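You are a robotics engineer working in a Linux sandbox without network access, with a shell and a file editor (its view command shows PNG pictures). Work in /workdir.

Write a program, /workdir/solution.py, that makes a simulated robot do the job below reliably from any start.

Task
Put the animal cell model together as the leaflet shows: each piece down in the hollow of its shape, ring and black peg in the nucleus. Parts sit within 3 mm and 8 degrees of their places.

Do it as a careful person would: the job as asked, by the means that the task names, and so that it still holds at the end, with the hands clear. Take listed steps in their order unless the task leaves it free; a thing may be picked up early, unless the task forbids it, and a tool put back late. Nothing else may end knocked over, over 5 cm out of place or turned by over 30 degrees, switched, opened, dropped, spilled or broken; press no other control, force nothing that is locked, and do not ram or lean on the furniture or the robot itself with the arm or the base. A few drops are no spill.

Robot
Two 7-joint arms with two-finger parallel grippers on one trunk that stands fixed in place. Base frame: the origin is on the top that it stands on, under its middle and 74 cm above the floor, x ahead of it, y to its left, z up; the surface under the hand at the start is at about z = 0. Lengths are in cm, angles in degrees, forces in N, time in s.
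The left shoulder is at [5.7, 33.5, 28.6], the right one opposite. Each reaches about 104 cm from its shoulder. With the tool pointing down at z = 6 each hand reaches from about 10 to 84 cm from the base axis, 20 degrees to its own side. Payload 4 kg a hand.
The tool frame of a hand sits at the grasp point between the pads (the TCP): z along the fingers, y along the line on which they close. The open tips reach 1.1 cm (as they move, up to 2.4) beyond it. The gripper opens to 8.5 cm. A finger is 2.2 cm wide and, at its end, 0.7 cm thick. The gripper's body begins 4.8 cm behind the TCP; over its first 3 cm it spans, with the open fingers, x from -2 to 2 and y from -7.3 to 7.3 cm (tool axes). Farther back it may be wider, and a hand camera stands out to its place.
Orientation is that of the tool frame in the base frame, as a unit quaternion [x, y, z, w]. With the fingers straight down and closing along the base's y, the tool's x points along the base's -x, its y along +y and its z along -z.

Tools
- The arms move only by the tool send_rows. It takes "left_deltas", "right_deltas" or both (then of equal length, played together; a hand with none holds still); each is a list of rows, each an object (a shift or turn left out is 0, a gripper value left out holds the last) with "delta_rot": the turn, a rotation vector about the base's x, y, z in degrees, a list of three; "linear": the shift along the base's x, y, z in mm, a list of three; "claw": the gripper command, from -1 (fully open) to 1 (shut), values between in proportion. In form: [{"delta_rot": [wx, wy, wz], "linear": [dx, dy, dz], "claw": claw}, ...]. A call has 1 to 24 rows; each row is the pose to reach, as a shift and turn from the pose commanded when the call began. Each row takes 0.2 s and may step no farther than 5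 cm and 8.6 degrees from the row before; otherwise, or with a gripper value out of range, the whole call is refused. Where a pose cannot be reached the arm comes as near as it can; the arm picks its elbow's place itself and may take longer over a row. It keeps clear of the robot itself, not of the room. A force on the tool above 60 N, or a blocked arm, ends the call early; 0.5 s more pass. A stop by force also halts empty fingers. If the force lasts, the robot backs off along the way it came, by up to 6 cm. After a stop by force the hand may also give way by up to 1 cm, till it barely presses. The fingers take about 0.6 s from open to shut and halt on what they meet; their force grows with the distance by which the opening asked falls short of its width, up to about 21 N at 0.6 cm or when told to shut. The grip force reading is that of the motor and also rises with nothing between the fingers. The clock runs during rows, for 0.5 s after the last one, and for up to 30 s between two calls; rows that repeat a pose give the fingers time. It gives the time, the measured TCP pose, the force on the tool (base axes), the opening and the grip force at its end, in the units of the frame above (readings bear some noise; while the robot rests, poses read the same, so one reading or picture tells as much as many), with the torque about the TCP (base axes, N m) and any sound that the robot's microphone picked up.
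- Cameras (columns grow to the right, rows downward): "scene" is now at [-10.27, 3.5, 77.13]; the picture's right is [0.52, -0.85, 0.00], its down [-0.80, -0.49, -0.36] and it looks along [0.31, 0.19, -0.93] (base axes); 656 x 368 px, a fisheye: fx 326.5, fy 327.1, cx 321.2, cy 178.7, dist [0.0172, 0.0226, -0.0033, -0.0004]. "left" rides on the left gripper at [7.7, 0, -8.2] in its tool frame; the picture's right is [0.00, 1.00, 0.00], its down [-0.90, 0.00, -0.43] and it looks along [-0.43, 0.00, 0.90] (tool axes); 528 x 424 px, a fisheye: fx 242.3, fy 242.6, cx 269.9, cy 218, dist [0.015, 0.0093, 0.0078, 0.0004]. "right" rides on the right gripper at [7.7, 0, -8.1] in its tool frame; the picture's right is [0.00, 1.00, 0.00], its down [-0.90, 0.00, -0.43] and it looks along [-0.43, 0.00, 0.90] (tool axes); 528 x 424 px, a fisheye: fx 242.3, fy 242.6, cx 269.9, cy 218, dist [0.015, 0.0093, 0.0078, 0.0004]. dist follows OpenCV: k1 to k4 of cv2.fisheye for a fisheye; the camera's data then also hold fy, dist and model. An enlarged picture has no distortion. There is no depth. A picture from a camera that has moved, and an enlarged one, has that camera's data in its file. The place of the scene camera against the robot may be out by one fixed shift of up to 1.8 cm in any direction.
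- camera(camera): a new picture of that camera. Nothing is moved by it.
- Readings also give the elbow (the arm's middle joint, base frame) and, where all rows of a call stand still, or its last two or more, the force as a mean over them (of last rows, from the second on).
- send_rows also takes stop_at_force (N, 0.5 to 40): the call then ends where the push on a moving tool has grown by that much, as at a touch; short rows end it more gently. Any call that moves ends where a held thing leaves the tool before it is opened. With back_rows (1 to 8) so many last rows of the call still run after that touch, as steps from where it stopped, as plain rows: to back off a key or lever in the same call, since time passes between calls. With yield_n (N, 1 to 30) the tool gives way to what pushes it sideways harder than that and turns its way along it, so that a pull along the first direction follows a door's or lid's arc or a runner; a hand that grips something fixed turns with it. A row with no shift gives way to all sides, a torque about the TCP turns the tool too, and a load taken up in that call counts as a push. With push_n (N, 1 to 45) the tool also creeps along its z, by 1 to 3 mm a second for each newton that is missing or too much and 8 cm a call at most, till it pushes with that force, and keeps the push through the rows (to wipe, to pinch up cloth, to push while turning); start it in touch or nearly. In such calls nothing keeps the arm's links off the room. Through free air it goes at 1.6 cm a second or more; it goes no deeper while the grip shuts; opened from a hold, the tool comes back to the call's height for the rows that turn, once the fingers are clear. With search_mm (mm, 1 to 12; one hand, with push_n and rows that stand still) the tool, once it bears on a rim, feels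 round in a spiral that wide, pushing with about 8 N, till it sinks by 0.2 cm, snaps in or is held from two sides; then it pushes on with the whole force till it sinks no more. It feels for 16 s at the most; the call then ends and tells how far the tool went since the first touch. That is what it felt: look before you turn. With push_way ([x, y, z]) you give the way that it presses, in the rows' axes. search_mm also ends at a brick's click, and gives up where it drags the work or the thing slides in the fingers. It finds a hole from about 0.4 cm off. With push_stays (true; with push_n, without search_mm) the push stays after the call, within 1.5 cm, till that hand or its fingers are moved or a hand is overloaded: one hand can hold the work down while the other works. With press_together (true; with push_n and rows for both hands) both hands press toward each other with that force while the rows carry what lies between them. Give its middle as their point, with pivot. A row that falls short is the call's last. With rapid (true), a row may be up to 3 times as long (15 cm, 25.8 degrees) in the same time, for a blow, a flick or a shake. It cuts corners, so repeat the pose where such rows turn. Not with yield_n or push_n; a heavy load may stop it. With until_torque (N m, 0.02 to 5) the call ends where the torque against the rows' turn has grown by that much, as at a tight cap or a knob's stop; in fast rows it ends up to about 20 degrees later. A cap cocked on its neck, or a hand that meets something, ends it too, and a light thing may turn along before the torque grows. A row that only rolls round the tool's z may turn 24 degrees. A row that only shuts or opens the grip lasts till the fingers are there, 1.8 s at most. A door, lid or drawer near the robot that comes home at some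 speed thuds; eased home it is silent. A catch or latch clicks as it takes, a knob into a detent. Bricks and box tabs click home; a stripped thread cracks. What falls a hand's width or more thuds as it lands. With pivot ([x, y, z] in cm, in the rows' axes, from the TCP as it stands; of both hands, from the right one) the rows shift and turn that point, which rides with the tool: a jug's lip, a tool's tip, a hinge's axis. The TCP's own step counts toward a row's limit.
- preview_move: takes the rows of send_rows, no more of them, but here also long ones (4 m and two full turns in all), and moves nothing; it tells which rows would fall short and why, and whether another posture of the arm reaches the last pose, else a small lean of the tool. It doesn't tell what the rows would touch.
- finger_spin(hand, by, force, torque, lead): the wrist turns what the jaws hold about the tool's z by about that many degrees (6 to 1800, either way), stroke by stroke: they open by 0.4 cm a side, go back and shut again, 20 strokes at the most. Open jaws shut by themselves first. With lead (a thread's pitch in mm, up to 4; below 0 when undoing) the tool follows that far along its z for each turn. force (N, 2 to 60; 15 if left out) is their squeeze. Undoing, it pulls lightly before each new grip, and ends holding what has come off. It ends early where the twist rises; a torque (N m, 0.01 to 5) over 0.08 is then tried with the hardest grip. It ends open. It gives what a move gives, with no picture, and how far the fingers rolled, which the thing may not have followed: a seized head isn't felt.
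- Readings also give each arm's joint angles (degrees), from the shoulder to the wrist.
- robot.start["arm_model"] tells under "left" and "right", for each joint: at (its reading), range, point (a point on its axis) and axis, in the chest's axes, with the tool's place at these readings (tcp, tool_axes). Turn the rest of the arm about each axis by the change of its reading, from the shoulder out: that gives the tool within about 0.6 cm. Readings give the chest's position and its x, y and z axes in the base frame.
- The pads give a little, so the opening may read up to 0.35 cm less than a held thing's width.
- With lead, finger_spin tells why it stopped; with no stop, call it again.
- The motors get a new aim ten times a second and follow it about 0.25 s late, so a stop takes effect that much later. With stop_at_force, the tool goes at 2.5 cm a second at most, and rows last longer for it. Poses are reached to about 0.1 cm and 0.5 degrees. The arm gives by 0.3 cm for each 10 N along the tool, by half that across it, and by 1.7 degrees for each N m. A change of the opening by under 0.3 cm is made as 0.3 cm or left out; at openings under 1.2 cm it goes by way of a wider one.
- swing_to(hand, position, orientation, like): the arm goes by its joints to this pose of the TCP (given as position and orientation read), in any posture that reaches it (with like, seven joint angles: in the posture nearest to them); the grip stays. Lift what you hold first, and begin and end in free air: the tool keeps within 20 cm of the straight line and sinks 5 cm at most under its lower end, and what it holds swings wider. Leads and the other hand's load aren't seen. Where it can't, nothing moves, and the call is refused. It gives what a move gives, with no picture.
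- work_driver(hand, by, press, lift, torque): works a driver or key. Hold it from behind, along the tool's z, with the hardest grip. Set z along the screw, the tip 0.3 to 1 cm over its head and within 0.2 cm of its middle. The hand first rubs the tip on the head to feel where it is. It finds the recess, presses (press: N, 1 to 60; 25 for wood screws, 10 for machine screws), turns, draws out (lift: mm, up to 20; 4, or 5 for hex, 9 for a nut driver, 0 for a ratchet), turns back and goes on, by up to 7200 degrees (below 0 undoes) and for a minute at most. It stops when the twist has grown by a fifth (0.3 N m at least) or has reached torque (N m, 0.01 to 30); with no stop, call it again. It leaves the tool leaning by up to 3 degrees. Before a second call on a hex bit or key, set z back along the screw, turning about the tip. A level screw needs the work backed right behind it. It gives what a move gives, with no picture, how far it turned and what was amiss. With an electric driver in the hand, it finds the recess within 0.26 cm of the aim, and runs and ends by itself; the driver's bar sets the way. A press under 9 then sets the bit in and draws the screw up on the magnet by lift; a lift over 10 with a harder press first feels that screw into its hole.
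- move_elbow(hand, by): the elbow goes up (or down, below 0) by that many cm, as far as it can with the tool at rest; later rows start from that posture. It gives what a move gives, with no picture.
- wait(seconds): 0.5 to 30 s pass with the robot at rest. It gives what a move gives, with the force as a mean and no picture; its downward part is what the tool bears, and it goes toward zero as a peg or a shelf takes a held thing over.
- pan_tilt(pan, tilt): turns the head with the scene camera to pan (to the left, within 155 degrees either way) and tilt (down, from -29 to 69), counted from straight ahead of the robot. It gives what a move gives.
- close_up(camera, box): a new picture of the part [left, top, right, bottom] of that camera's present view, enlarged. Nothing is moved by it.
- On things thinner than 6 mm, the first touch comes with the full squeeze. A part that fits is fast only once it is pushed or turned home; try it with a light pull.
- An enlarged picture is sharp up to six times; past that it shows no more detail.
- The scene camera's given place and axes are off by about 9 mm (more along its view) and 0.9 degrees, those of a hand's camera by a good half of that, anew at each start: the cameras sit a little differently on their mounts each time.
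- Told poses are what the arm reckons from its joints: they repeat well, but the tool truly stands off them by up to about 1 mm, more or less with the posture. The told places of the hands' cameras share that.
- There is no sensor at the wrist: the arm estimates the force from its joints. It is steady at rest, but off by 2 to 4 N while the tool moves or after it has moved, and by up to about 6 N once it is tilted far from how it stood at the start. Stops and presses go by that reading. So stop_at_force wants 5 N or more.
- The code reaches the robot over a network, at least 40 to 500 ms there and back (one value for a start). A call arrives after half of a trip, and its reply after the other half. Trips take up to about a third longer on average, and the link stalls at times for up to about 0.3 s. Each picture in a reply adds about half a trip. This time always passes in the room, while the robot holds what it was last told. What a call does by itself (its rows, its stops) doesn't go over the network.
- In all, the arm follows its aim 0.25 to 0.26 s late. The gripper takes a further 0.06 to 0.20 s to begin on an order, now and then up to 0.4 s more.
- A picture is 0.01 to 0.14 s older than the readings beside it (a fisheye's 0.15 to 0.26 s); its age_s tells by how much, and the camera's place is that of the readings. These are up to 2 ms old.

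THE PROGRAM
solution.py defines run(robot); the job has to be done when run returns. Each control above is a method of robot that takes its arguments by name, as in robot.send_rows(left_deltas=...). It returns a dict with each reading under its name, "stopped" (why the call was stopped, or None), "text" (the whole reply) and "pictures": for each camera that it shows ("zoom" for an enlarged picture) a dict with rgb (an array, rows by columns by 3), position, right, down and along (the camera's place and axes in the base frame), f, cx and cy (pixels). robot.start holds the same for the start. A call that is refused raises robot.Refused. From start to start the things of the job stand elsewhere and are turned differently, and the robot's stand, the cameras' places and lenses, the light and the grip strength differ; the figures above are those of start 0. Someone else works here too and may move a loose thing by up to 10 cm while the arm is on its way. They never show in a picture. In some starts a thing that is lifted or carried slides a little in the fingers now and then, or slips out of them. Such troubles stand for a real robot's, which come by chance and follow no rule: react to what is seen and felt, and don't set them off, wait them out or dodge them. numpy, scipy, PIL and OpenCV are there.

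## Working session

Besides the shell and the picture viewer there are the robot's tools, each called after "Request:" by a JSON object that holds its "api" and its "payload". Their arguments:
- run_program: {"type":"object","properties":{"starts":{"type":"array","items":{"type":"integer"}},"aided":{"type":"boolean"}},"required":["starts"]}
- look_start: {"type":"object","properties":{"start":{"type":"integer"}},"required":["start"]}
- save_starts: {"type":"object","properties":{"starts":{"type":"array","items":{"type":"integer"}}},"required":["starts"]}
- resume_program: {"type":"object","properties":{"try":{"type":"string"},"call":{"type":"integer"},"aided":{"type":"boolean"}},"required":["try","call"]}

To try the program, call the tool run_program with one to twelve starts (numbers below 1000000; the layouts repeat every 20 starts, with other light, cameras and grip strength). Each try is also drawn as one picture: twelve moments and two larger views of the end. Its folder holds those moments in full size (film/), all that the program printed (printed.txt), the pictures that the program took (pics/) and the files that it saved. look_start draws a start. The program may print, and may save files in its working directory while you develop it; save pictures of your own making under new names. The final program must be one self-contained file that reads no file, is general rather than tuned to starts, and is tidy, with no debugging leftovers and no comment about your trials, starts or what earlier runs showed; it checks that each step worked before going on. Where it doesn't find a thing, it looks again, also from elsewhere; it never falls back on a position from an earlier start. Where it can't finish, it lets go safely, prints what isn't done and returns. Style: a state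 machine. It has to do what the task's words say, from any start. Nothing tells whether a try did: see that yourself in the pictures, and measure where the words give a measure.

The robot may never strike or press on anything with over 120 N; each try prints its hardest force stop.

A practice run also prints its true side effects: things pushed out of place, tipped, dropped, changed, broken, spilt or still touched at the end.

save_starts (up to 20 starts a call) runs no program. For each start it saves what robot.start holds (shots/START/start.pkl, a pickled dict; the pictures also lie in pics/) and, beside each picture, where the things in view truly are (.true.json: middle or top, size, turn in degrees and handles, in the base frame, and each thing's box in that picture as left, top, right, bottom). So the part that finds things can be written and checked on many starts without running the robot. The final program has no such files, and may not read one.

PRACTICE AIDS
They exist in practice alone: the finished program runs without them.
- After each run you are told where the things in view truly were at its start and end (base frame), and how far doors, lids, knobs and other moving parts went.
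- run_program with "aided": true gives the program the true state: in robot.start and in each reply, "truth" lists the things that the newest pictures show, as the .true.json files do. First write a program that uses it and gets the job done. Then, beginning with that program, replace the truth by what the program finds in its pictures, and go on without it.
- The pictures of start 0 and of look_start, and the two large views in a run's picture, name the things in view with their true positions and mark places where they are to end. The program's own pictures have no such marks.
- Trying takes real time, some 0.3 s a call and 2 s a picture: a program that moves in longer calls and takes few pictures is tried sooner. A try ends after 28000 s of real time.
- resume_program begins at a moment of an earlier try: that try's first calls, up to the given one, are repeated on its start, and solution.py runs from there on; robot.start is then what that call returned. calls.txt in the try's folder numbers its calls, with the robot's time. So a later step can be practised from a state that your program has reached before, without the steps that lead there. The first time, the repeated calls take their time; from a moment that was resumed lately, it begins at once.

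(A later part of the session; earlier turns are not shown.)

```bash
cd /workdir && ls && wc -l src/* && cat src/a_geom.py
```

```text
cal0.pkl
cal0.py
dev.py
fit0.py
geo1.pkl
geo1.py
geo2.py
geo3.py
kin0.py
m.py
mont.py
pics
runs
shots
solution.py
src
start0
t_body.py
tab.py
tab.txt
v
xlib.py
  218 src/a_geom.py
  174 src/b_model.py
  234 src/c_view.py
  626 total
"""Assemble the animal cell model in the order of its leaflet.

Lengths are in cm. A pose is a 4 x 4 matrix in the base frame unless its name says otherwise.
"""
from dataclasses import dataclass, field
from enum import Enum, auto
from functools import cached_property, lru_cache

import cv2
import numpy as np
from scipy import ndimage
from scipy.interpolate import CubicSpline
from scipy.optimize import least_squares
from scipy.spatial.transform import Rotation

# ---------------------------------------------------------------------------------------------
# Rigid motions
# ---------------------------------------------------------------------------------------------

X_AXIS, Y_AXIS, Z_AXIS = np.eye(3)


def unit(v):
    v = np.asarray(v, float)
    return v / np.maximum(np.linalg.norm(v, axis=-1, keepdims=True), 1e-12)


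def turn(axis, degrees):
    return cv2.Rodrigues(unit(axis) * np.radians(degrees))[0]


def rotation_vector(matrix):
    return Rotation.from_matrix(matrix).as_rotvec()


def angle_between(a, b):
    return float(np.degrees(np.arccos(np.clip(unit(a) @ unit(b), -1, 1))))


def shortest_turn(a, b):
    """The rotation that takes direction a to direction b."""
    axis = np.cross(a, b)
    if np.linalg.norm(axis) < 1e-9:
        axis = np.cross(a, X_AXIS if abs(a[0]) < 0.9 else Y_AXIS)
    return turn(axis, angle_between(a, b))


def make_pose(rotation=np.eye(3), position=(0, 0, 0)):
    pose = np.eye(4)
    pose[:3, :3], pose[:3, 3] = rotation, position
    return pose


def flat_pose(x, y, z, yaw):
    return make_pose(turn(Z_AXIS, yaw), (x, y, z))


def inverse(pose):
    return make_pose(pose[:3, :3].T, -pose[:3, :3].T @ pose[:3, 3])


def apply(pose, points):
    return np.asarray(points) @ pose[:3, :3].T + pose[:3, 3]


def shifted(pose, shift):
    return make_pose(pose[:3, :3], pose[:3, 3] + shift)


def nudged(pose, step):
    """The pose shifted by step[:3] and turned about its own origin by step[3:] (radians)."""
    return make_pose(cv2.Rodrigues(np.array(step[3:], float))[0] @ pose[:3, :3], pose[:3, 3] + step[:3])


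def difference(pose, origin):
    """The step with which nudged() takes origin to pose."""
    return np.r_[pose[:3, 3] - origin[:3, 3], rotation_vector(pose[:3, :3] @ origin[:3, :3].T)]


def yaw_of(pose):
    return float(np.degrees(np.arctan2(pose[1, 0], pose[0, 0])))


def lean_of(pose):
    return angle_between(pose[:3, 2], Z_AXIS)


def wrapped(degrees):
    return (degrees + 180) % 360 - 180


def at_height(points, z):
    return np.c_[points, np.broadcast_to(z, len(points))]


# ---------------------------------------------------------------------------------------------
# Outlines and solids
# ---------------------------------------------------------------------------------------------

def oval(a, b, count=48):
    t = np.linspace(0, 2 * np.pi, count, endpoint=False)
    return np.c_[a * np.cos(t), b * np.sin(t)]


def bent_bar(radius, half_angle, half_width):
    """A bar with round ends along an arc through the origin, about the centre (0, -radius)."""
    half = np.radians(half_angle)
    arc = np.linspace(-half, half, int(radius * half * 5) + 2)
    cap = np.linspace(0, np.pi, 14)[1:-1]
    way = lambda t: np.c_[np.sin(t), np.cos(t)]
    parts = [(radius + half_width) * way(arc),
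             radius * way(arc[-1:]) + half_width * way(half + cap),
             (radius - half_width) * way(arc[::-1]),
             radius * way(arc[:1]) + half_width * way(np.pi - half + cap)]
    return np.vstack(parts)[::-1] - (0, radius)


def mirrored(half):
    """Completes an anticlockwise outline from its half at positive x."""
    half = np.array(half, float)
    return np.vstack([half, (half[half[:, 0] > 0] * (-1, 1))[::-1]])


class Outline:
    """An anticlockwise polygon, cut into short sides, with a table of signed distances."""
    CELL = 0.025
    BORDER = 1.0

    def __init__(self, corners, side=0.25):
        corners = np.array(corners, float)
        self.points = np.vstack([
            np.linspace(a, b, int(np.ceil(np.linalg.norm(b - a) / side)), endpoint=False)
            for a, b in zip(corners, np.roll(corners, -1, 0))])
        following = np.roll(self.points, -1, 0)
        self.middles = (self.points + following) / 2
        self.tangents = unit(following - self.points)
        self.normals = self.tangents[:, ::-1] * (1, -1)
        self.origin = corners.min(0) - self.BORDER
        size = ((corners.max(0) + self.BORDER - self.origin) / self.CELL).astype(int) + 1
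        inside = np.zeros(size[::-1], np.uint8)
        cv2.fillPoly(inside, [np.round((corners - self.origin) / self.CELL * 16).astype(np.int32)], 1, shift=4)
        inward = cv2.distanceTransform(inside, cv2.DIST_L2, cv2.DIST_MASK_PRECISE)
        outward = cv2.distanceTransform(1 - inside, cv2.DIST_L2, cv2.DIST_MASK_PRECISE)
        self.table = np.where(inside > 0, 1 - inward, outward) * self.CELL

    def distance(self, points):
        cells = (points[..., :2] - self.origin) / self.CELL
        nearest = np.clip(cells, 0, np.array(self.table.shape[::-1]) - 1)
        index = (nearest + 0.5).astype(int)
        beyond = np.linalg.norm(cells - nearest, axis=-1) * self.CELL
        return self.table[index[..., 1], index[..., 0]] + 0.7 * beyond


class Prism:
    """A piece's solid: an outline drawn up along z and chamfered, with the origin at half height.

    A bore is given by the radius of its lip and by its depth.
    """
    FOOT_CHAMFER = 0.12

    def __init__(self, corners, height, chamfer, bore=None):
        self.outline = outline = Outline(corners)
        self.height, self.chamfer, self.bore = height, chamfer, bore
        half, foot = height / 2, self.FOOT_CHAMFER
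        self.radius = float(np.hypot(np.linalg.norm(outline.points, axis=1).max(), half))
        levels = [(foot, -half), (0, foot - half), (0, half - chamfer), (chamfer, half)]
        wall, up = at_height(outline.normals, 0), np.tile(Z_AXIS, (len(outline.normals), 1))
        faces = [-up, unit(wall - up), wall, unit(wall + up), up]
        edges, hull = [], []
        for k, (inset, z) in enumerate(levels):
            ring = outline.middles - inset * outline.normals
            keep = outline.distance(ring) < 0.03 - inset
            hull.append(at_height(ring if inset else outline.points, z)[keep])
            edges.append([part[keep] for part in (at_height(ring, z), at_height(outline.tangents, 0),
                                                  faces[k], faces[k + 1])])
        for z in np.arange(0.3 - half, half - chamfer - 0.05, 0.25):
            edges.append([at_height(outline.points, z), up, np.roll(wall, 1, 0), wall])
        if bore:
            way = oval(1, 1, 28)
            out, along = at_height(way, 0), at_height(way[:, ::-1] * (-1, 1), 0)
            ends = (1, -1) if bore[1] >= height else (1,)
            for end in ends:
                face = np.tile(end * Z_AXIS, (len(way), 1))
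                edges.append([at_height(way * bore[0], end * half), along, face, unit(face - out)])
        self.hull = np.vstack(hull)
        self.points, self.tangents, self.face_a, self.face_b = (np.vstack(part) for part in zip(*edges))
        self.sharp = (self.face_a * self.face_b).sum(1) < 0.8
        self.surface = np.vstack([self.hull[::2], at_height(outline.points[::2], 0)])

    def distance(self, points):
        """Roughly the signed distance of points, given in the piece's frame, from its surface."""
        side, z, half = self.outline.distance(points), points[..., 2], self.height / 2
        end = np.abs(z) - half
        bevel = (side + end + np.where(z > 0, self.chamfer, self.FOOT_CHAMFER)) * 0.707
        result = np.maximum(np.maximum(side, end), bevel)
        if self.bore:
            radial = self.bore[0] - 0.08 - np.linalg.norm(points[..., :2], axis=-1)
            floor = z - (half - self.bore[1]) if self.bore[1] < self.height else np.inf
            result = np.maximum(result, np.minimum(radial, floor))
        return result

    def edges_from(self, eye, creases=True):
        """The edges that an eye (in the piece's frame) sees: indices, and which are silhouette."""
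        sight = unit(eye - self.points)
        a, b = (sight * self.face_a).sum(1), (sight * self.face_b).sum(1)
        contour = a * b < 0
        crease = creases & self.sharp & (a > 0.15) & (b > 0.15)
        index = np.flatnonzero(contour | crease)
        steps = np.arange(0.25, 2 * self.radius, 0.35)[:, None]
        rays = sight[index, None] * steps
        seen = self.distance(self.points[index, None] + rays).min(1) > -0.04
        free = self.distance(self.points[index, None] - rays).min(1) > -0.04
        silhouette = contour[index] & free
        keep = seen & (silhouette | creases)
        return index[keep], silhouette[keep]

    def lowest(self, pose):
        return float(apply(pose, self.hull)[:, 2].min())
```

```bash
cd /workdir && cat src/b_model.py
```

```text
# ---------------------------------------------------------------------------------------------
# The kit: its pieces, and the body with their hollows
# ---------------------------------------------------------------------------------------------

@dataclass(eq=False)
class Kind:
    """One sort of piece.

    symmetry: in how many turns about its axis it fits its hollow (0: in any).
    grips: where to pinch it, as (x, y, direction of closing in degrees); none for round pieces.
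    hollows: (x, y, turn in degrees) in the body's frame. host: the kind whose bore takes it instead.
    """
    name: str
    solid: Prism
    symmetry: int
    hollows: tuple = ()
    grips: tuple = ()
    host: "Kind" = None
    marked: bool = False
    reversible: bool = False

    @property
    def count(self):
        return len(self.hollows) or 1


SMOOTH_OUTLINE = [
    (2.35, -1.38), (2.32, -1.1), (2.21, -0.9), (1.72, -0.27), (1.65, -0.06), (1.7, 0.14), (2.23, 0.93),
    (2.33, 1.18), (2.34, 1.42), (2.22, 1.73), (2.0, 1.93), (1.71, 2.02), (1.46, 2.0), (1.26, 1.9),
    (1.08, 1.73), (0.7, 1.19), (0.46, 1.0), (0.2, 0.93), (-0.5, 1.1), (-1.65, 1.09), (-1.98, 1.0),
    (-2.24, 0.78), (-2.35, 0.4), (-2.26, 0.04), (-2.03, -0.2), (-1.7, -0.31), (-0.59, -0.32),
    (0.01, -0.53), (0.22, -0.69), (1.12, -1.77), (1.38, -1.96), (1.71, -2.02), (2.0, -1.94), (2.24, -1.7)]
GOLGI_OUTLINE = mirrored([
    (0, -1.47), (0.4, -1.5), (0.97, -1.62), (1.2, -1.57), (1.35, -1.46), (1.55, -1.13), (1.82, -0.89),
    (2.02, -0.58), (2.3, -0.34), (2.52, -0.01), (2.79, 0.24), (2.89, 0.5), (2.83, 0.76), (2.68, 0.92),
    (2.07, 1.24), (1.55, 1.41), (0.92, 1.55), (0.35, 1.62)])
CENTROSOME_OUTLINE = [(-1.3, -1.3), (1.3, -1.3), (1.5, -1.1), (1.5, 1.1), (1.3, 1.3), (0.4, 1.3), (0.2, 1.1),
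                      (0.2, 0), (-1.3, 0), (-1.5, -0.2), (-1.5, -1.1)]

NUCLEUS = Kind("nucleus", Prism(oval(2.8, 2.8, 64), 2.4, 0.15, bore=(2.19, 1.0)), 0, ((-1.712, 0.569, 0),))
RING = Kind("chromatin ring", Prism(oval(2, 2), 1.9, 0.12, bore=(0.99, 1.9)), 0, host=NUCLEUS, reversible=True)
PEG = Kind("black peg", Prism(oval(0.8, 0.8, 32), 3.2, 0.12), 0, host=RING, reversible=True)
ROUGH = Kind("rough reticulum", Prism(bent_bar(5.6, 54.9, 1.1), 2.6, 0.2), 1, ((-4.543, 5.398, 30.38),),
             grips=((0, 0, 90), (1.45, -0.19, 75), (-1.45, -0.19, 105)), marked=True)
SMOOTH = Kind("smooth reticulum", Prism(SMOOTH_OUTLINE, 2.6, 0.2), 1, ((5.195, 5.296, 0),),
              grips=((-1.6, 0.39, 90), (1.64, 0, 90), (0, 0.2, 171)), marked=True)
GOLGI = Kind("golgi body", Prism(GOLGI_OUTLINE, 2.6, 0.2), 1, ((5.519, -0.975, -99.7),),
             grips=((0, 0, 90), (0, 0.5, 0)), marked=True)
CENTROSOME = Kind("centrosome", Prism(CENTROSOME_OUTLINE, 2.6, 0.2), 1, ((-3.889, -5.803, 15.3),),
                  grips=((0, -0.5, 0), (0.7, 0, 90)), marked=True)
MITOCHONDRION = Kind("mitochondrion", Prism(bent_bar(3.6, 21.3, 0.95), 2.6, 0.2), 1,
                     ((10.762, 1.686, -64.9), (1.547, -7.713, 185.3), (-11.809, -1.51, 100.3)),
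                     grips=((0, 0, 90), (0, -0.25, 0)), marked=True)
LYSOSOME = Kind("lysosome", Prism(oval(1.05, 1.05, 32), 2.6, 0.4), 0, ((10.735, -3.558, 0), (-9.85, 5.128, 0)))
VACUOLE = Kind("vacuole", Prism(oval(1.875, 1.25), 2.6, 0.2), 2, ((-8.69, -5.781, -34.7),),
               grips=((0, 0, 90), (0, 0, 0)))
PEROXISOME = Kind("peroxisome", Prism(oval(1.25, 1.25, 6), 2.6, 0.2), 6, ((6.943, -6.287, 10.3),),
                  grips=((0, 0, 30), (0, 0, 90), (0, 0, 150)), marked=True)
LEAFLET_ORDER = (NUCLEUS, RING, PEG, ROUGH, SMOOTH, GOLGI, CENTROSOME, MITOCHONDRION, LYSOSOME,
                 VACUOLE, PEROXISOME)

BOARD_TOP = 0.6


class Body:
    """The oval cell body. Its frame has its origin on the table under its middle."""
    TOP, FLOOR = 3.3, 2.4
    LIP, PLAY, RIM = 0.19, 0.11, 0.48
    RADII = [14.33, 13.68, 12.68, 11.83, 11.24, 10.82, 10.53, 10.33, 10.21, 10.2, 10.31, 10.58, 11.04, 11.7,
             12.52, 13.38, 14.03, 14.36, 14.55, 14.74, 14.66, 14.04, 13.07, 12.09, 11.31, 10.76, 10.45, 10.33,
             10.38, 10.57, 10.88, 11.3, 11.86, 12.58, 13.45, 14.2]

    def __init__(self):
        radius = CubicSpline(np.linspace(0, 2 * np.pi, 37), self.RADII + self.RADII[:1], bc_type="periodic")
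        t = np.linspace(0, 2 * np.pi, 160, endpoint=False)
        self.plate = Outline(radius(t)[:, None] * oval(1, 1, len(t)), side=1.0)
        points, outward = [self.plate.middles], [self.plate.normals]
        cell = self.plate.CELL
        grid = np.dstack(np.meshgrid(*(np.arange(n) for n in self.plate.table.shape[::-1])))
        self.hollow_table = np.full(self.plate.table.shape, 1.0, np.float32)
        for kind in LEAFLET_ORDER:
            outline = kind.solid.outline
            for x, y, yaw in kind.hollows:
                rotation = turn(Z_AXIS, yaw)[:2, :2]
                lip = outline.middles + self.LIP * outline.normals
                keep = np.flatnonzero(outline.distance(lip) > self.LIP - 0.03)[::2]
                points.append(lip[keep] @ rotation.T + (x, y))
                outward.append(-outline.normals[keep] @ rotation.T)
                low, high = ((f(points[-1], 0) - self.plate.origin) / cell for f in (np.min, np.max))
                part = np.s_[max(int(low[1]) - 25, 0):int(high[1]) + 25, max(int(low[0]) - 25, 0):int(high[0]) + 25]
                local = (grid[part] * cell + self.plate.origin - (x, y)) @ rotation
                self.hollow_table[part] = np.minimum(self.hollow_table[part], outline.distance(local))
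        self.edge_points = at_height(np.vstack(points), self.TOP)
        self.edge_outward = at_height(np.vstack(outward), 0)

    def from_hollows(self, points):
        """The signed distance from the outlines of the pieces in their places, up to about 0.5 cm."""
        cells = ((points[..., :2] - self.plate.origin) / self.plate.CELL + 0.5).astype(int)
        cells = np.clip(cells, 0, np.array(self.hollow_table.shape[::-1]) - 1)
        return self.hollow_table[cells[..., 1], cells[..., 0]]

    def distance(self, points):
        z = points[..., 2]
        block = np.maximum(self.plate.distance(points) - self.RIM, z - self.TOP)
        return np.maximum(block, np.minimum(self.PLAY - self.from_hollows(points), z - self.FLOOR))


BODY = Body()


class Leaflet:
    """The leaflet on its stand. Its frame: origin at the middle of its front edge, x toward its back."""
    WIDTH, HEIGHT, RUN = 42.0, 26.5, 13.4

    @classmethod
    def distance(cls, points):
        x, y, z = np.moveaxis(points, -1, 0)
        front = (cls.RUN * z - cls.HEIGHT * x) / np.hypot(cls.RUN, cls.HEIGHT)
        return np.maximum.reduce([front, np.abs(y) - cls.WIDTH / 2, z - cls.HEIGHT, x - 20, -x])


class Gripper:
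    """The hand as boxes in its tool frame, for an opening in cm."""
    FULL = 8.5
    PAD_HALF_WIDTH, PAD_LENGTH = 1.1, 3.75

    @staticmethod
    def reach(opening):
        """How far the finger tips stand beyond the tool's origin."""
        return float(np.sqrt(5.75 ** 2 - (opening / 2 - 0.56) ** 2) - 3.32)

    @classmethod
    def finger_boxes(cls, opening):
        tip, y = cls.reach(opening), opening / 2
        boxes = np.array([
            [(-1.1, y, tip - 3.75), (1.1, y + 0.75, tip)],
            [(-0.8, y, tip - 3.75), (0.8, y + 1.35, tip - 1.0)],
            [(-1.4, y, tip - 5.8), (1.4, y + 2.0, tip - 3.3)],
            [(-1.4, y, tip - 5.8), (1.4, y + 3.1, tip - 4.2)],
            [(-2.0, 0.5, -9.5), (2.0, max(6.8, y + 3.1), tip - 5.2)]])
        other = np.sort(boxes * (1, -1, 1), axis=1)
        return np.vstack([boxes, other])

    PALM_BOXES = np.array([
        [(-3.8, -4.3, -14.0), (3.8, 4.3, -6.2)],
        [(-4.7, -4.7, -32.0), (4.7, 4.7, -14.0)],
        [(3.0, -2.6, -12.5), (10.6, 2.6, -7.0)],
        [(3.0, -4.8, -19.5), (8.5, 4.8, -14.0)]])

    @staticmethod
    def box_points(low, high, spacing):
        axes = [np.linspace(a, b, int(np.ceil((b - a) / spacing)) + 1) for a, b in zip(low, high)]
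        points = np.stack(np.meshgrid(*axes), -1).reshape(-1, 3)
        return points[(np.isclose(points, low) | np.isclose(points, high)).any(1)]

    @classmethod
    @lru_cache(maxsize=None)
    def points(cls, opening):
        """Points on the hand's surface, and how much room each wants beyond that of the pads."""
        spacing, room = [0.45, 0.7, 1.2, 1.2, 2.0] * 2 + [3.0] * 4, [0, 0, 0.1, 0.1, 0.3] * 2 + [0.5] * 4
        boxes = np.vstack([cls.finger_boxes(opening), cls.PALM_BOXES])
        parts = [cls.box_points(*box, step) for box, step in zip(boxes, spacing)]
        return np.vstack(parts), np.repeat(room, [len(part) for part in parts])

    @classmethod
    def hides(cls, eye, points, opening, margin=0.1):
        """Whether the hand stands between an eye and these points, all in the tool frame."""
        boxes = np.vstack([cls.finger_boxes(opening), cls.PALM_BOXES[:1]])
        ray = (points - eye)[:, None, :] + 1e-9
        a, b = (boxes[:, 0] - margin - eye) / ray, (boxes[:, 1] + margin - eye) / ray
        enter, leave = np.minimum(a, b).max(2), np.maximum(a, b).min(2)
        return ((enter < leave) & (enter < 1) & (leave > 0)).any(1)
```

```bash
cd /workdir && cat src/c_view.py
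```

```text
# ---------------------------------------------------------------------------------------------
# Pictures
# ---------------------------------------------------------------------------------------------

def camera_pose(picture):
    axes = np.array([picture["right"], picture["down"], picture["along"]], float).T
    return make_pose(Rotation.from_matrix(axes).as_matrix(), picture["position"])


def ramp(value, low, high):
    """0 at low, 1 at high, linear between."""
    return np.clip((value - low) / (high - low), 0, 1)


def sample(image, pixels, interpolation=cv2.INTER_LINEAR):
    pixels = np.asarray(pixels, np.float32)
    flat = pixels.reshape(-1, 2)
    padded = np.resize(flat, (-(-len(flat) // 256), 256, 2))
    values = cv2.remap(image, padded, None, interpolation, borderMode=cv2.BORDER_REPLICATE)
    return values.reshape(-1, *image.shape[2:])[:len(flat)].reshape(pixels.shape[:-1] + image.shape[2:])


class View:
    """An enlarged picture from a hand's camera, with the camera's and the hand's pose."""

    def __init__(self, picture, correction, tool, opening):
        self.rgb = np.asarray(picture["rgb"])
        self.focal, self.centre = picture["f"], np.array([picture["cx"], picture["cy"]])
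        self.size = np.array(self.rgb.shape[1::-1])
        self.told = camera_pose(picture)
        self.pose = self.told @ correction
        self.tool, self.opening = tool, opening
        self.maps = {}

    @property
    def eye(self):
        return self.pose[:3, 3]

    def project(self, points):
        local = (points - self.eye) @ self.pose[:3, :3]
        return local[..., :2] / np.maximum(local[..., 2:], 0.1) * self.focal + self.centre

    def rays(self, pixels):
        flat = (np.asarray(pixels, float) - self.centre) / self.focal
        return unit(np.concatenate([flat, np.ones_like(flat[..., :1])], -1) @ self.pose[:3, :3].T)

    def on_level(self, pixels, z):
        rays = self.rays(pixels)
        return self.eye + rays * (z - self.eye[2]) / np.minimum(rays[..., 2:], -0.01)

    def scale(self, point):
        """Pixels per cm at this point."""
        return self.focal / max((point - self.eye) @ self.pose[:3, 2], 1.0)

    def shows(self, points, border=3, margin=0.1):
        """Which points lie in the picture and are not behind the hand."""
        pixels = self.project(points)
        inside = ((pixels > border) & (pixels < self.size - 1 - border)).all(-1)
        to_tool = inverse(self.tool)
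        inside[inside] = ~Gripper.hides(apply(to_tool, self.eye), apply(to_tool, points[inside]),
                                        self.opening, margin)
        return inside

    @cached_property
    def smooth(self):
        return cv2.GaussianBlur(self.rgb.astype(np.float32), (0, 0), 1.0)

    @cached_property
    def open_area(self):
        """The pixels that the hand leaves free."""
        area = np.ones(self.size[::-1], np.uint8)
        for low, high in np.vstack([Gripper.finger_boxes(self.opening), Gripper.PALM_BOXES[:1]]):
            corners = apply(self.tool, Gripper.box_points(low - 0.15, high + 0.15, 2.0))
            corners = corners[(corners - self.eye) @ self.pose[:3, 2] > 1]
            if len(corners) > 2:
                cv2.fillConvexPoly(area, cv2.convexHull(self.project(corners).astype(np.int32)), 0)
        return area > 0

    @cached_property
    def cream(self):
        """The pixels that have the colour of the body's top."""
        r, g, b = np.moveaxis(self.smooth + 4, -1, 0)
        tinted = (g > 0.77 * r) & (g < 1.02 * r) & (b > 0.5 * g) & (b < 0.94 * g) & (g > 60)
        window = int(np.clip(3 * self.scale(self.on_level(self.size / 2, Body.TOP)), 9, 201)) | 1
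        brightest = cv2.dilate(np.where(tinted, g, 0), np.ones((window, window), np.uint8))
        return tinted & (g > 0.66 * brightest)


def hidden(view, points, solids, reach=6.0):
    """Which points are behind one of the solids, given as (solid, pose)."""
    rays = points[:, None] + unit(view.eye - points)[:, None] * np.arange(0.15, reach, 0.3)[:, None]
    result = np.zeros(len(points), bool)
    for solid, pose in solids:
        near = np.linalg.norm(points - pose[:3, 3], axis=1) < reach + getattr(solid, "radius", 20)
        if near.any():
            result[near] |= solid.distance(apply(inverse(pose), rays[near])).min(1) < -0.02
    return result


def image_motion(view, points, normals, about):
    """How far points move along normals in the picture (px) for a step of nudged() about a centre."""
    local = (points - view.eye) @ view.pose[:3, :3]
    gradient = np.c_[normals, -(normals * local[:, :2]).sum(1) / local[:, 2]] * view.focal / local[:, 2:]
    gradient = gradient @ view.pose[:3, :3].T
    return np.c_[gradient, np.cross(points - about, gradient)]


def profiles(image, pixels, normals, reach, width=2):
    """Samples along the normals from -reach to reach px, each a mean along the edge."""
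    steps, across = np.arange(-reach, reach + 1), np.arange(-width, width + 1) * 1.5
    tangents = normals[:, ::-1] * (-1, 1)
    places = (pixels[:, None, None] + normals[:, None, None] * steps[:, None, None]
              + tangents[:, None, None] * across[:, None])
    return sample(image, places).mean(2)


def peak_of(values, allowed=True):
    """For each row, the column of its highest allowed value, to a fraction."""
    k = np.clip(np.where(allowed, values, -np.inf).argmax(1), 1, values.shape[1] - 2)
    before, at, after = (values[np.arange(len(k)), k + d] for d in (-1, 0, 1))
    return k + np.clip(0.5 * (after - before) / np.maximum(2 * at - before - after, 1e-9), -0.5, 0.5)


# ---------------------------------------------------------------------------------------------
# Finding the body, and calibrating a hand's camera on it
# ---------------------------------------------------------------------------------------------

def search_body(view, cell=0.4):
    """The body's rough pose, by matching its top with the cream in the picture."""
    low, count = np.array([-14.0, -50.0]), (220, 260)
    grid = np.dstack(np.meshgrid(*(np.arange(n) for n in count))) * cell + low
    pixels = view.project(np.dstack([grid, np.full(grid.shape[:2], Body.TOP)]))
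    evidence = np.where(view.open_area, np.where(view.cream, 1, -1), 0).astype(np.float32)
    evidence = cv2.remap(cv2.blur(evidence, (3, 3)), pixels.astype(np.float32), None, cv2.INTER_LINEAR)
    half = int(17.5 / cell)
    patch = np.dstack(np.meshgrid(*[np.arange(-half, half + 1) * cell] * 2))
    best = (-np.inf, None)
    for yaw in range(0, 360, 3):
        local = patch @ turn(Z_AXIS, yaw)[:2, :2]
        edge = BODY.plate.distance(local)
        template = np.where(edge < 0, np.where(BODY.from_hollows(local) < Body.LIP, -1.5, 1), -1.0 * (edge < 2))
        scores = cv2.matchTemplate(evidence, template.astype(np.float32), cv2.TM_CCORR)
        _, score, _, corner = cv2.minMaxLoc(scores)
        if score > best[0]:
            best = (score, flat_pose(*((np.array(corner) + half) * cell + low), 0, yaw))
    return best[1]


def body_edges(view, pose, reach, solids=()):
    """Where the cream top ends, near the edges expected at this pose.

    Returns the model's points, the normals in the picture, the pixels found, and how many were sought.
    """
    points = apply(pose, BODY.edge_points)
    outward = BODY.edge_outward @ pose[:3, :3].T
    index = np.flatnonzero(view.shows(points - 0.2 * outward, 6, 0.25) & view.shows(points, 6, 0.25))
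    index = index[~hidden(view, points[index] - 0.2 * outward[index], solids)]
    index = index[~hidden(view, points[index] + 0.05 * outward[index], solids)]
    if not len(index):
        return np.zeros((0, 3)), np.zeros((0, 2)), np.zeros((0, 2)), 0
    points, outward = points[index], outward[index]
    pixels = view.project(points)
    along = unit(view.project(points + 0.01 * np.cross(Z_AXIS, outward)) - pixels)
    normals = along[:, ::-1] * (1, -1)
    normals *= np.sign((normals * (view.project(points + 0.01 * outward) - pixels)).sum(1))[:, None]
    scale = view.scale(points.mean(0))
    lead = max(4, int(0.1 * scale))
    span = int(reach * scale) + 2 + lead
    green = profiles(view.smooth[..., 1], pixels, normals, span, 1)
    cream = profiles(view.cream.astype(np.float32), pixels, normals, span, 1)
    ratio = green[:, lead:] / (green[:, :-lead] + 1)
    crossing = (ratio[:, 1:] < 0.82) & (ratio[:, :-1] >= 0.82) & (cream[:, 1:-lead] > 0.6)
    k = np.where(crossing, np.abs(np.arange(crossing.shape[1]) + lead - span), np.inf).argmin(1)
    found = crossing[np.arange(len(k)), k]
    columns = np.arange(green.shape[1]) - (k + lead)[:, None]
    offset = peak_of(-np.gradient(green, axis=1), (columns >= 0) & (columns <= 3)) - span
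    return BODY.edge_points[index][found], normals[found], (pixels + normals * offset[:, None])[found], len(index)


def robust_step(motion, offsets, spread, stiffness, pull=0.0, weights=1.0):
    """The step that best explains the offsets, with outliers beyond the spread weighed down."""
    step = np.zeros(motion.shape[1])
    for _ in range(6):
        weight = weights / (1 + ((offsets - motion @ step) / spread) ** 2) ** 2
        step = np.linalg.solve((motion.T * weight) @ motion + np.diag(stiffness),
                               (motion.T * weight) @ offsets + stiffness * pull)
        spread = spread * 0.9
    return step


def refine_body(views, pose, solids=(), reaches=(0.6, 0.4, 0.2, 0.1), free=(0, 1, 5)):
    """The body's pose from its edges, the share of them that fit, and their number."""
    free = list(free)
    for reach in reaches:
        motion, offsets, sought = [np.zeros((0, len(free)))], [np.zeros(0)], 0
        for view in views:
            model, normals, pixels, count = body_edges(view, pose, reach, solids)
            points = apply(pose, model)
            scale = view.scale(points.mean(0)) if len(points) else 1.0
            motion.append(image_motion(view, points, normals, pose[:3, 3])[:, free] / scale)
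            offsets.append(((pixels - view.project(points)) * normals).sum(1) / scale)
            sought += count
        motion, offsets = np.vstack(motion), np.concatenate(offsets)
        step = np.zeros(6)
        step[free] = robust_step(motion, offsets, reach, np.array([0.02] * 3 + [2.0] * 3)[free])
        pose = nudged(pose, step)
    fitting = int((np.abs(offsets - motion @ step[free]) < 0.06).sum())
    return pose, fitting / max(sought, 1), fitting


def calibrate(sightings):
    """The correction of a camera's told pose, the body's pose, and the error left (cm).

    A sighting is a view and the body's pose in all six freedoms as that view alone shows it.
    """
    found = [body_edges(view, pose, 0.1)[:3] for view, pose in sightings]
    first = sightings[0][1]

    def unpack(x):
        return nudged(np.eye(4), x[:6]), flat_pose(*x[6:])

    def errors(x):
        correction, body = unpack(x)
        parts = [x[:3] * 0.2, x[3:6] * 15, [x[8] * 3]]
        for (view, _), (model, normals, pixels) in zip(sightings, found):
            local = apply(inverse(view.told @ correction) @ body, model)
            miss = local[:, :2] / local[:, 2:] * view.focal + view.centre - pixels
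            parts.append((miss * normals).sum(1) * local[:, 2] / view.focal)
        return np.concatenate(parts)

    fit = least_squares(errors, np.r_[np.zeros(6), first[:2, 3], 0, yaw_of(first)], x_scale="jac")
    return *unpack(fit.x), float(np.median(np.abs(fit.fun)))
```

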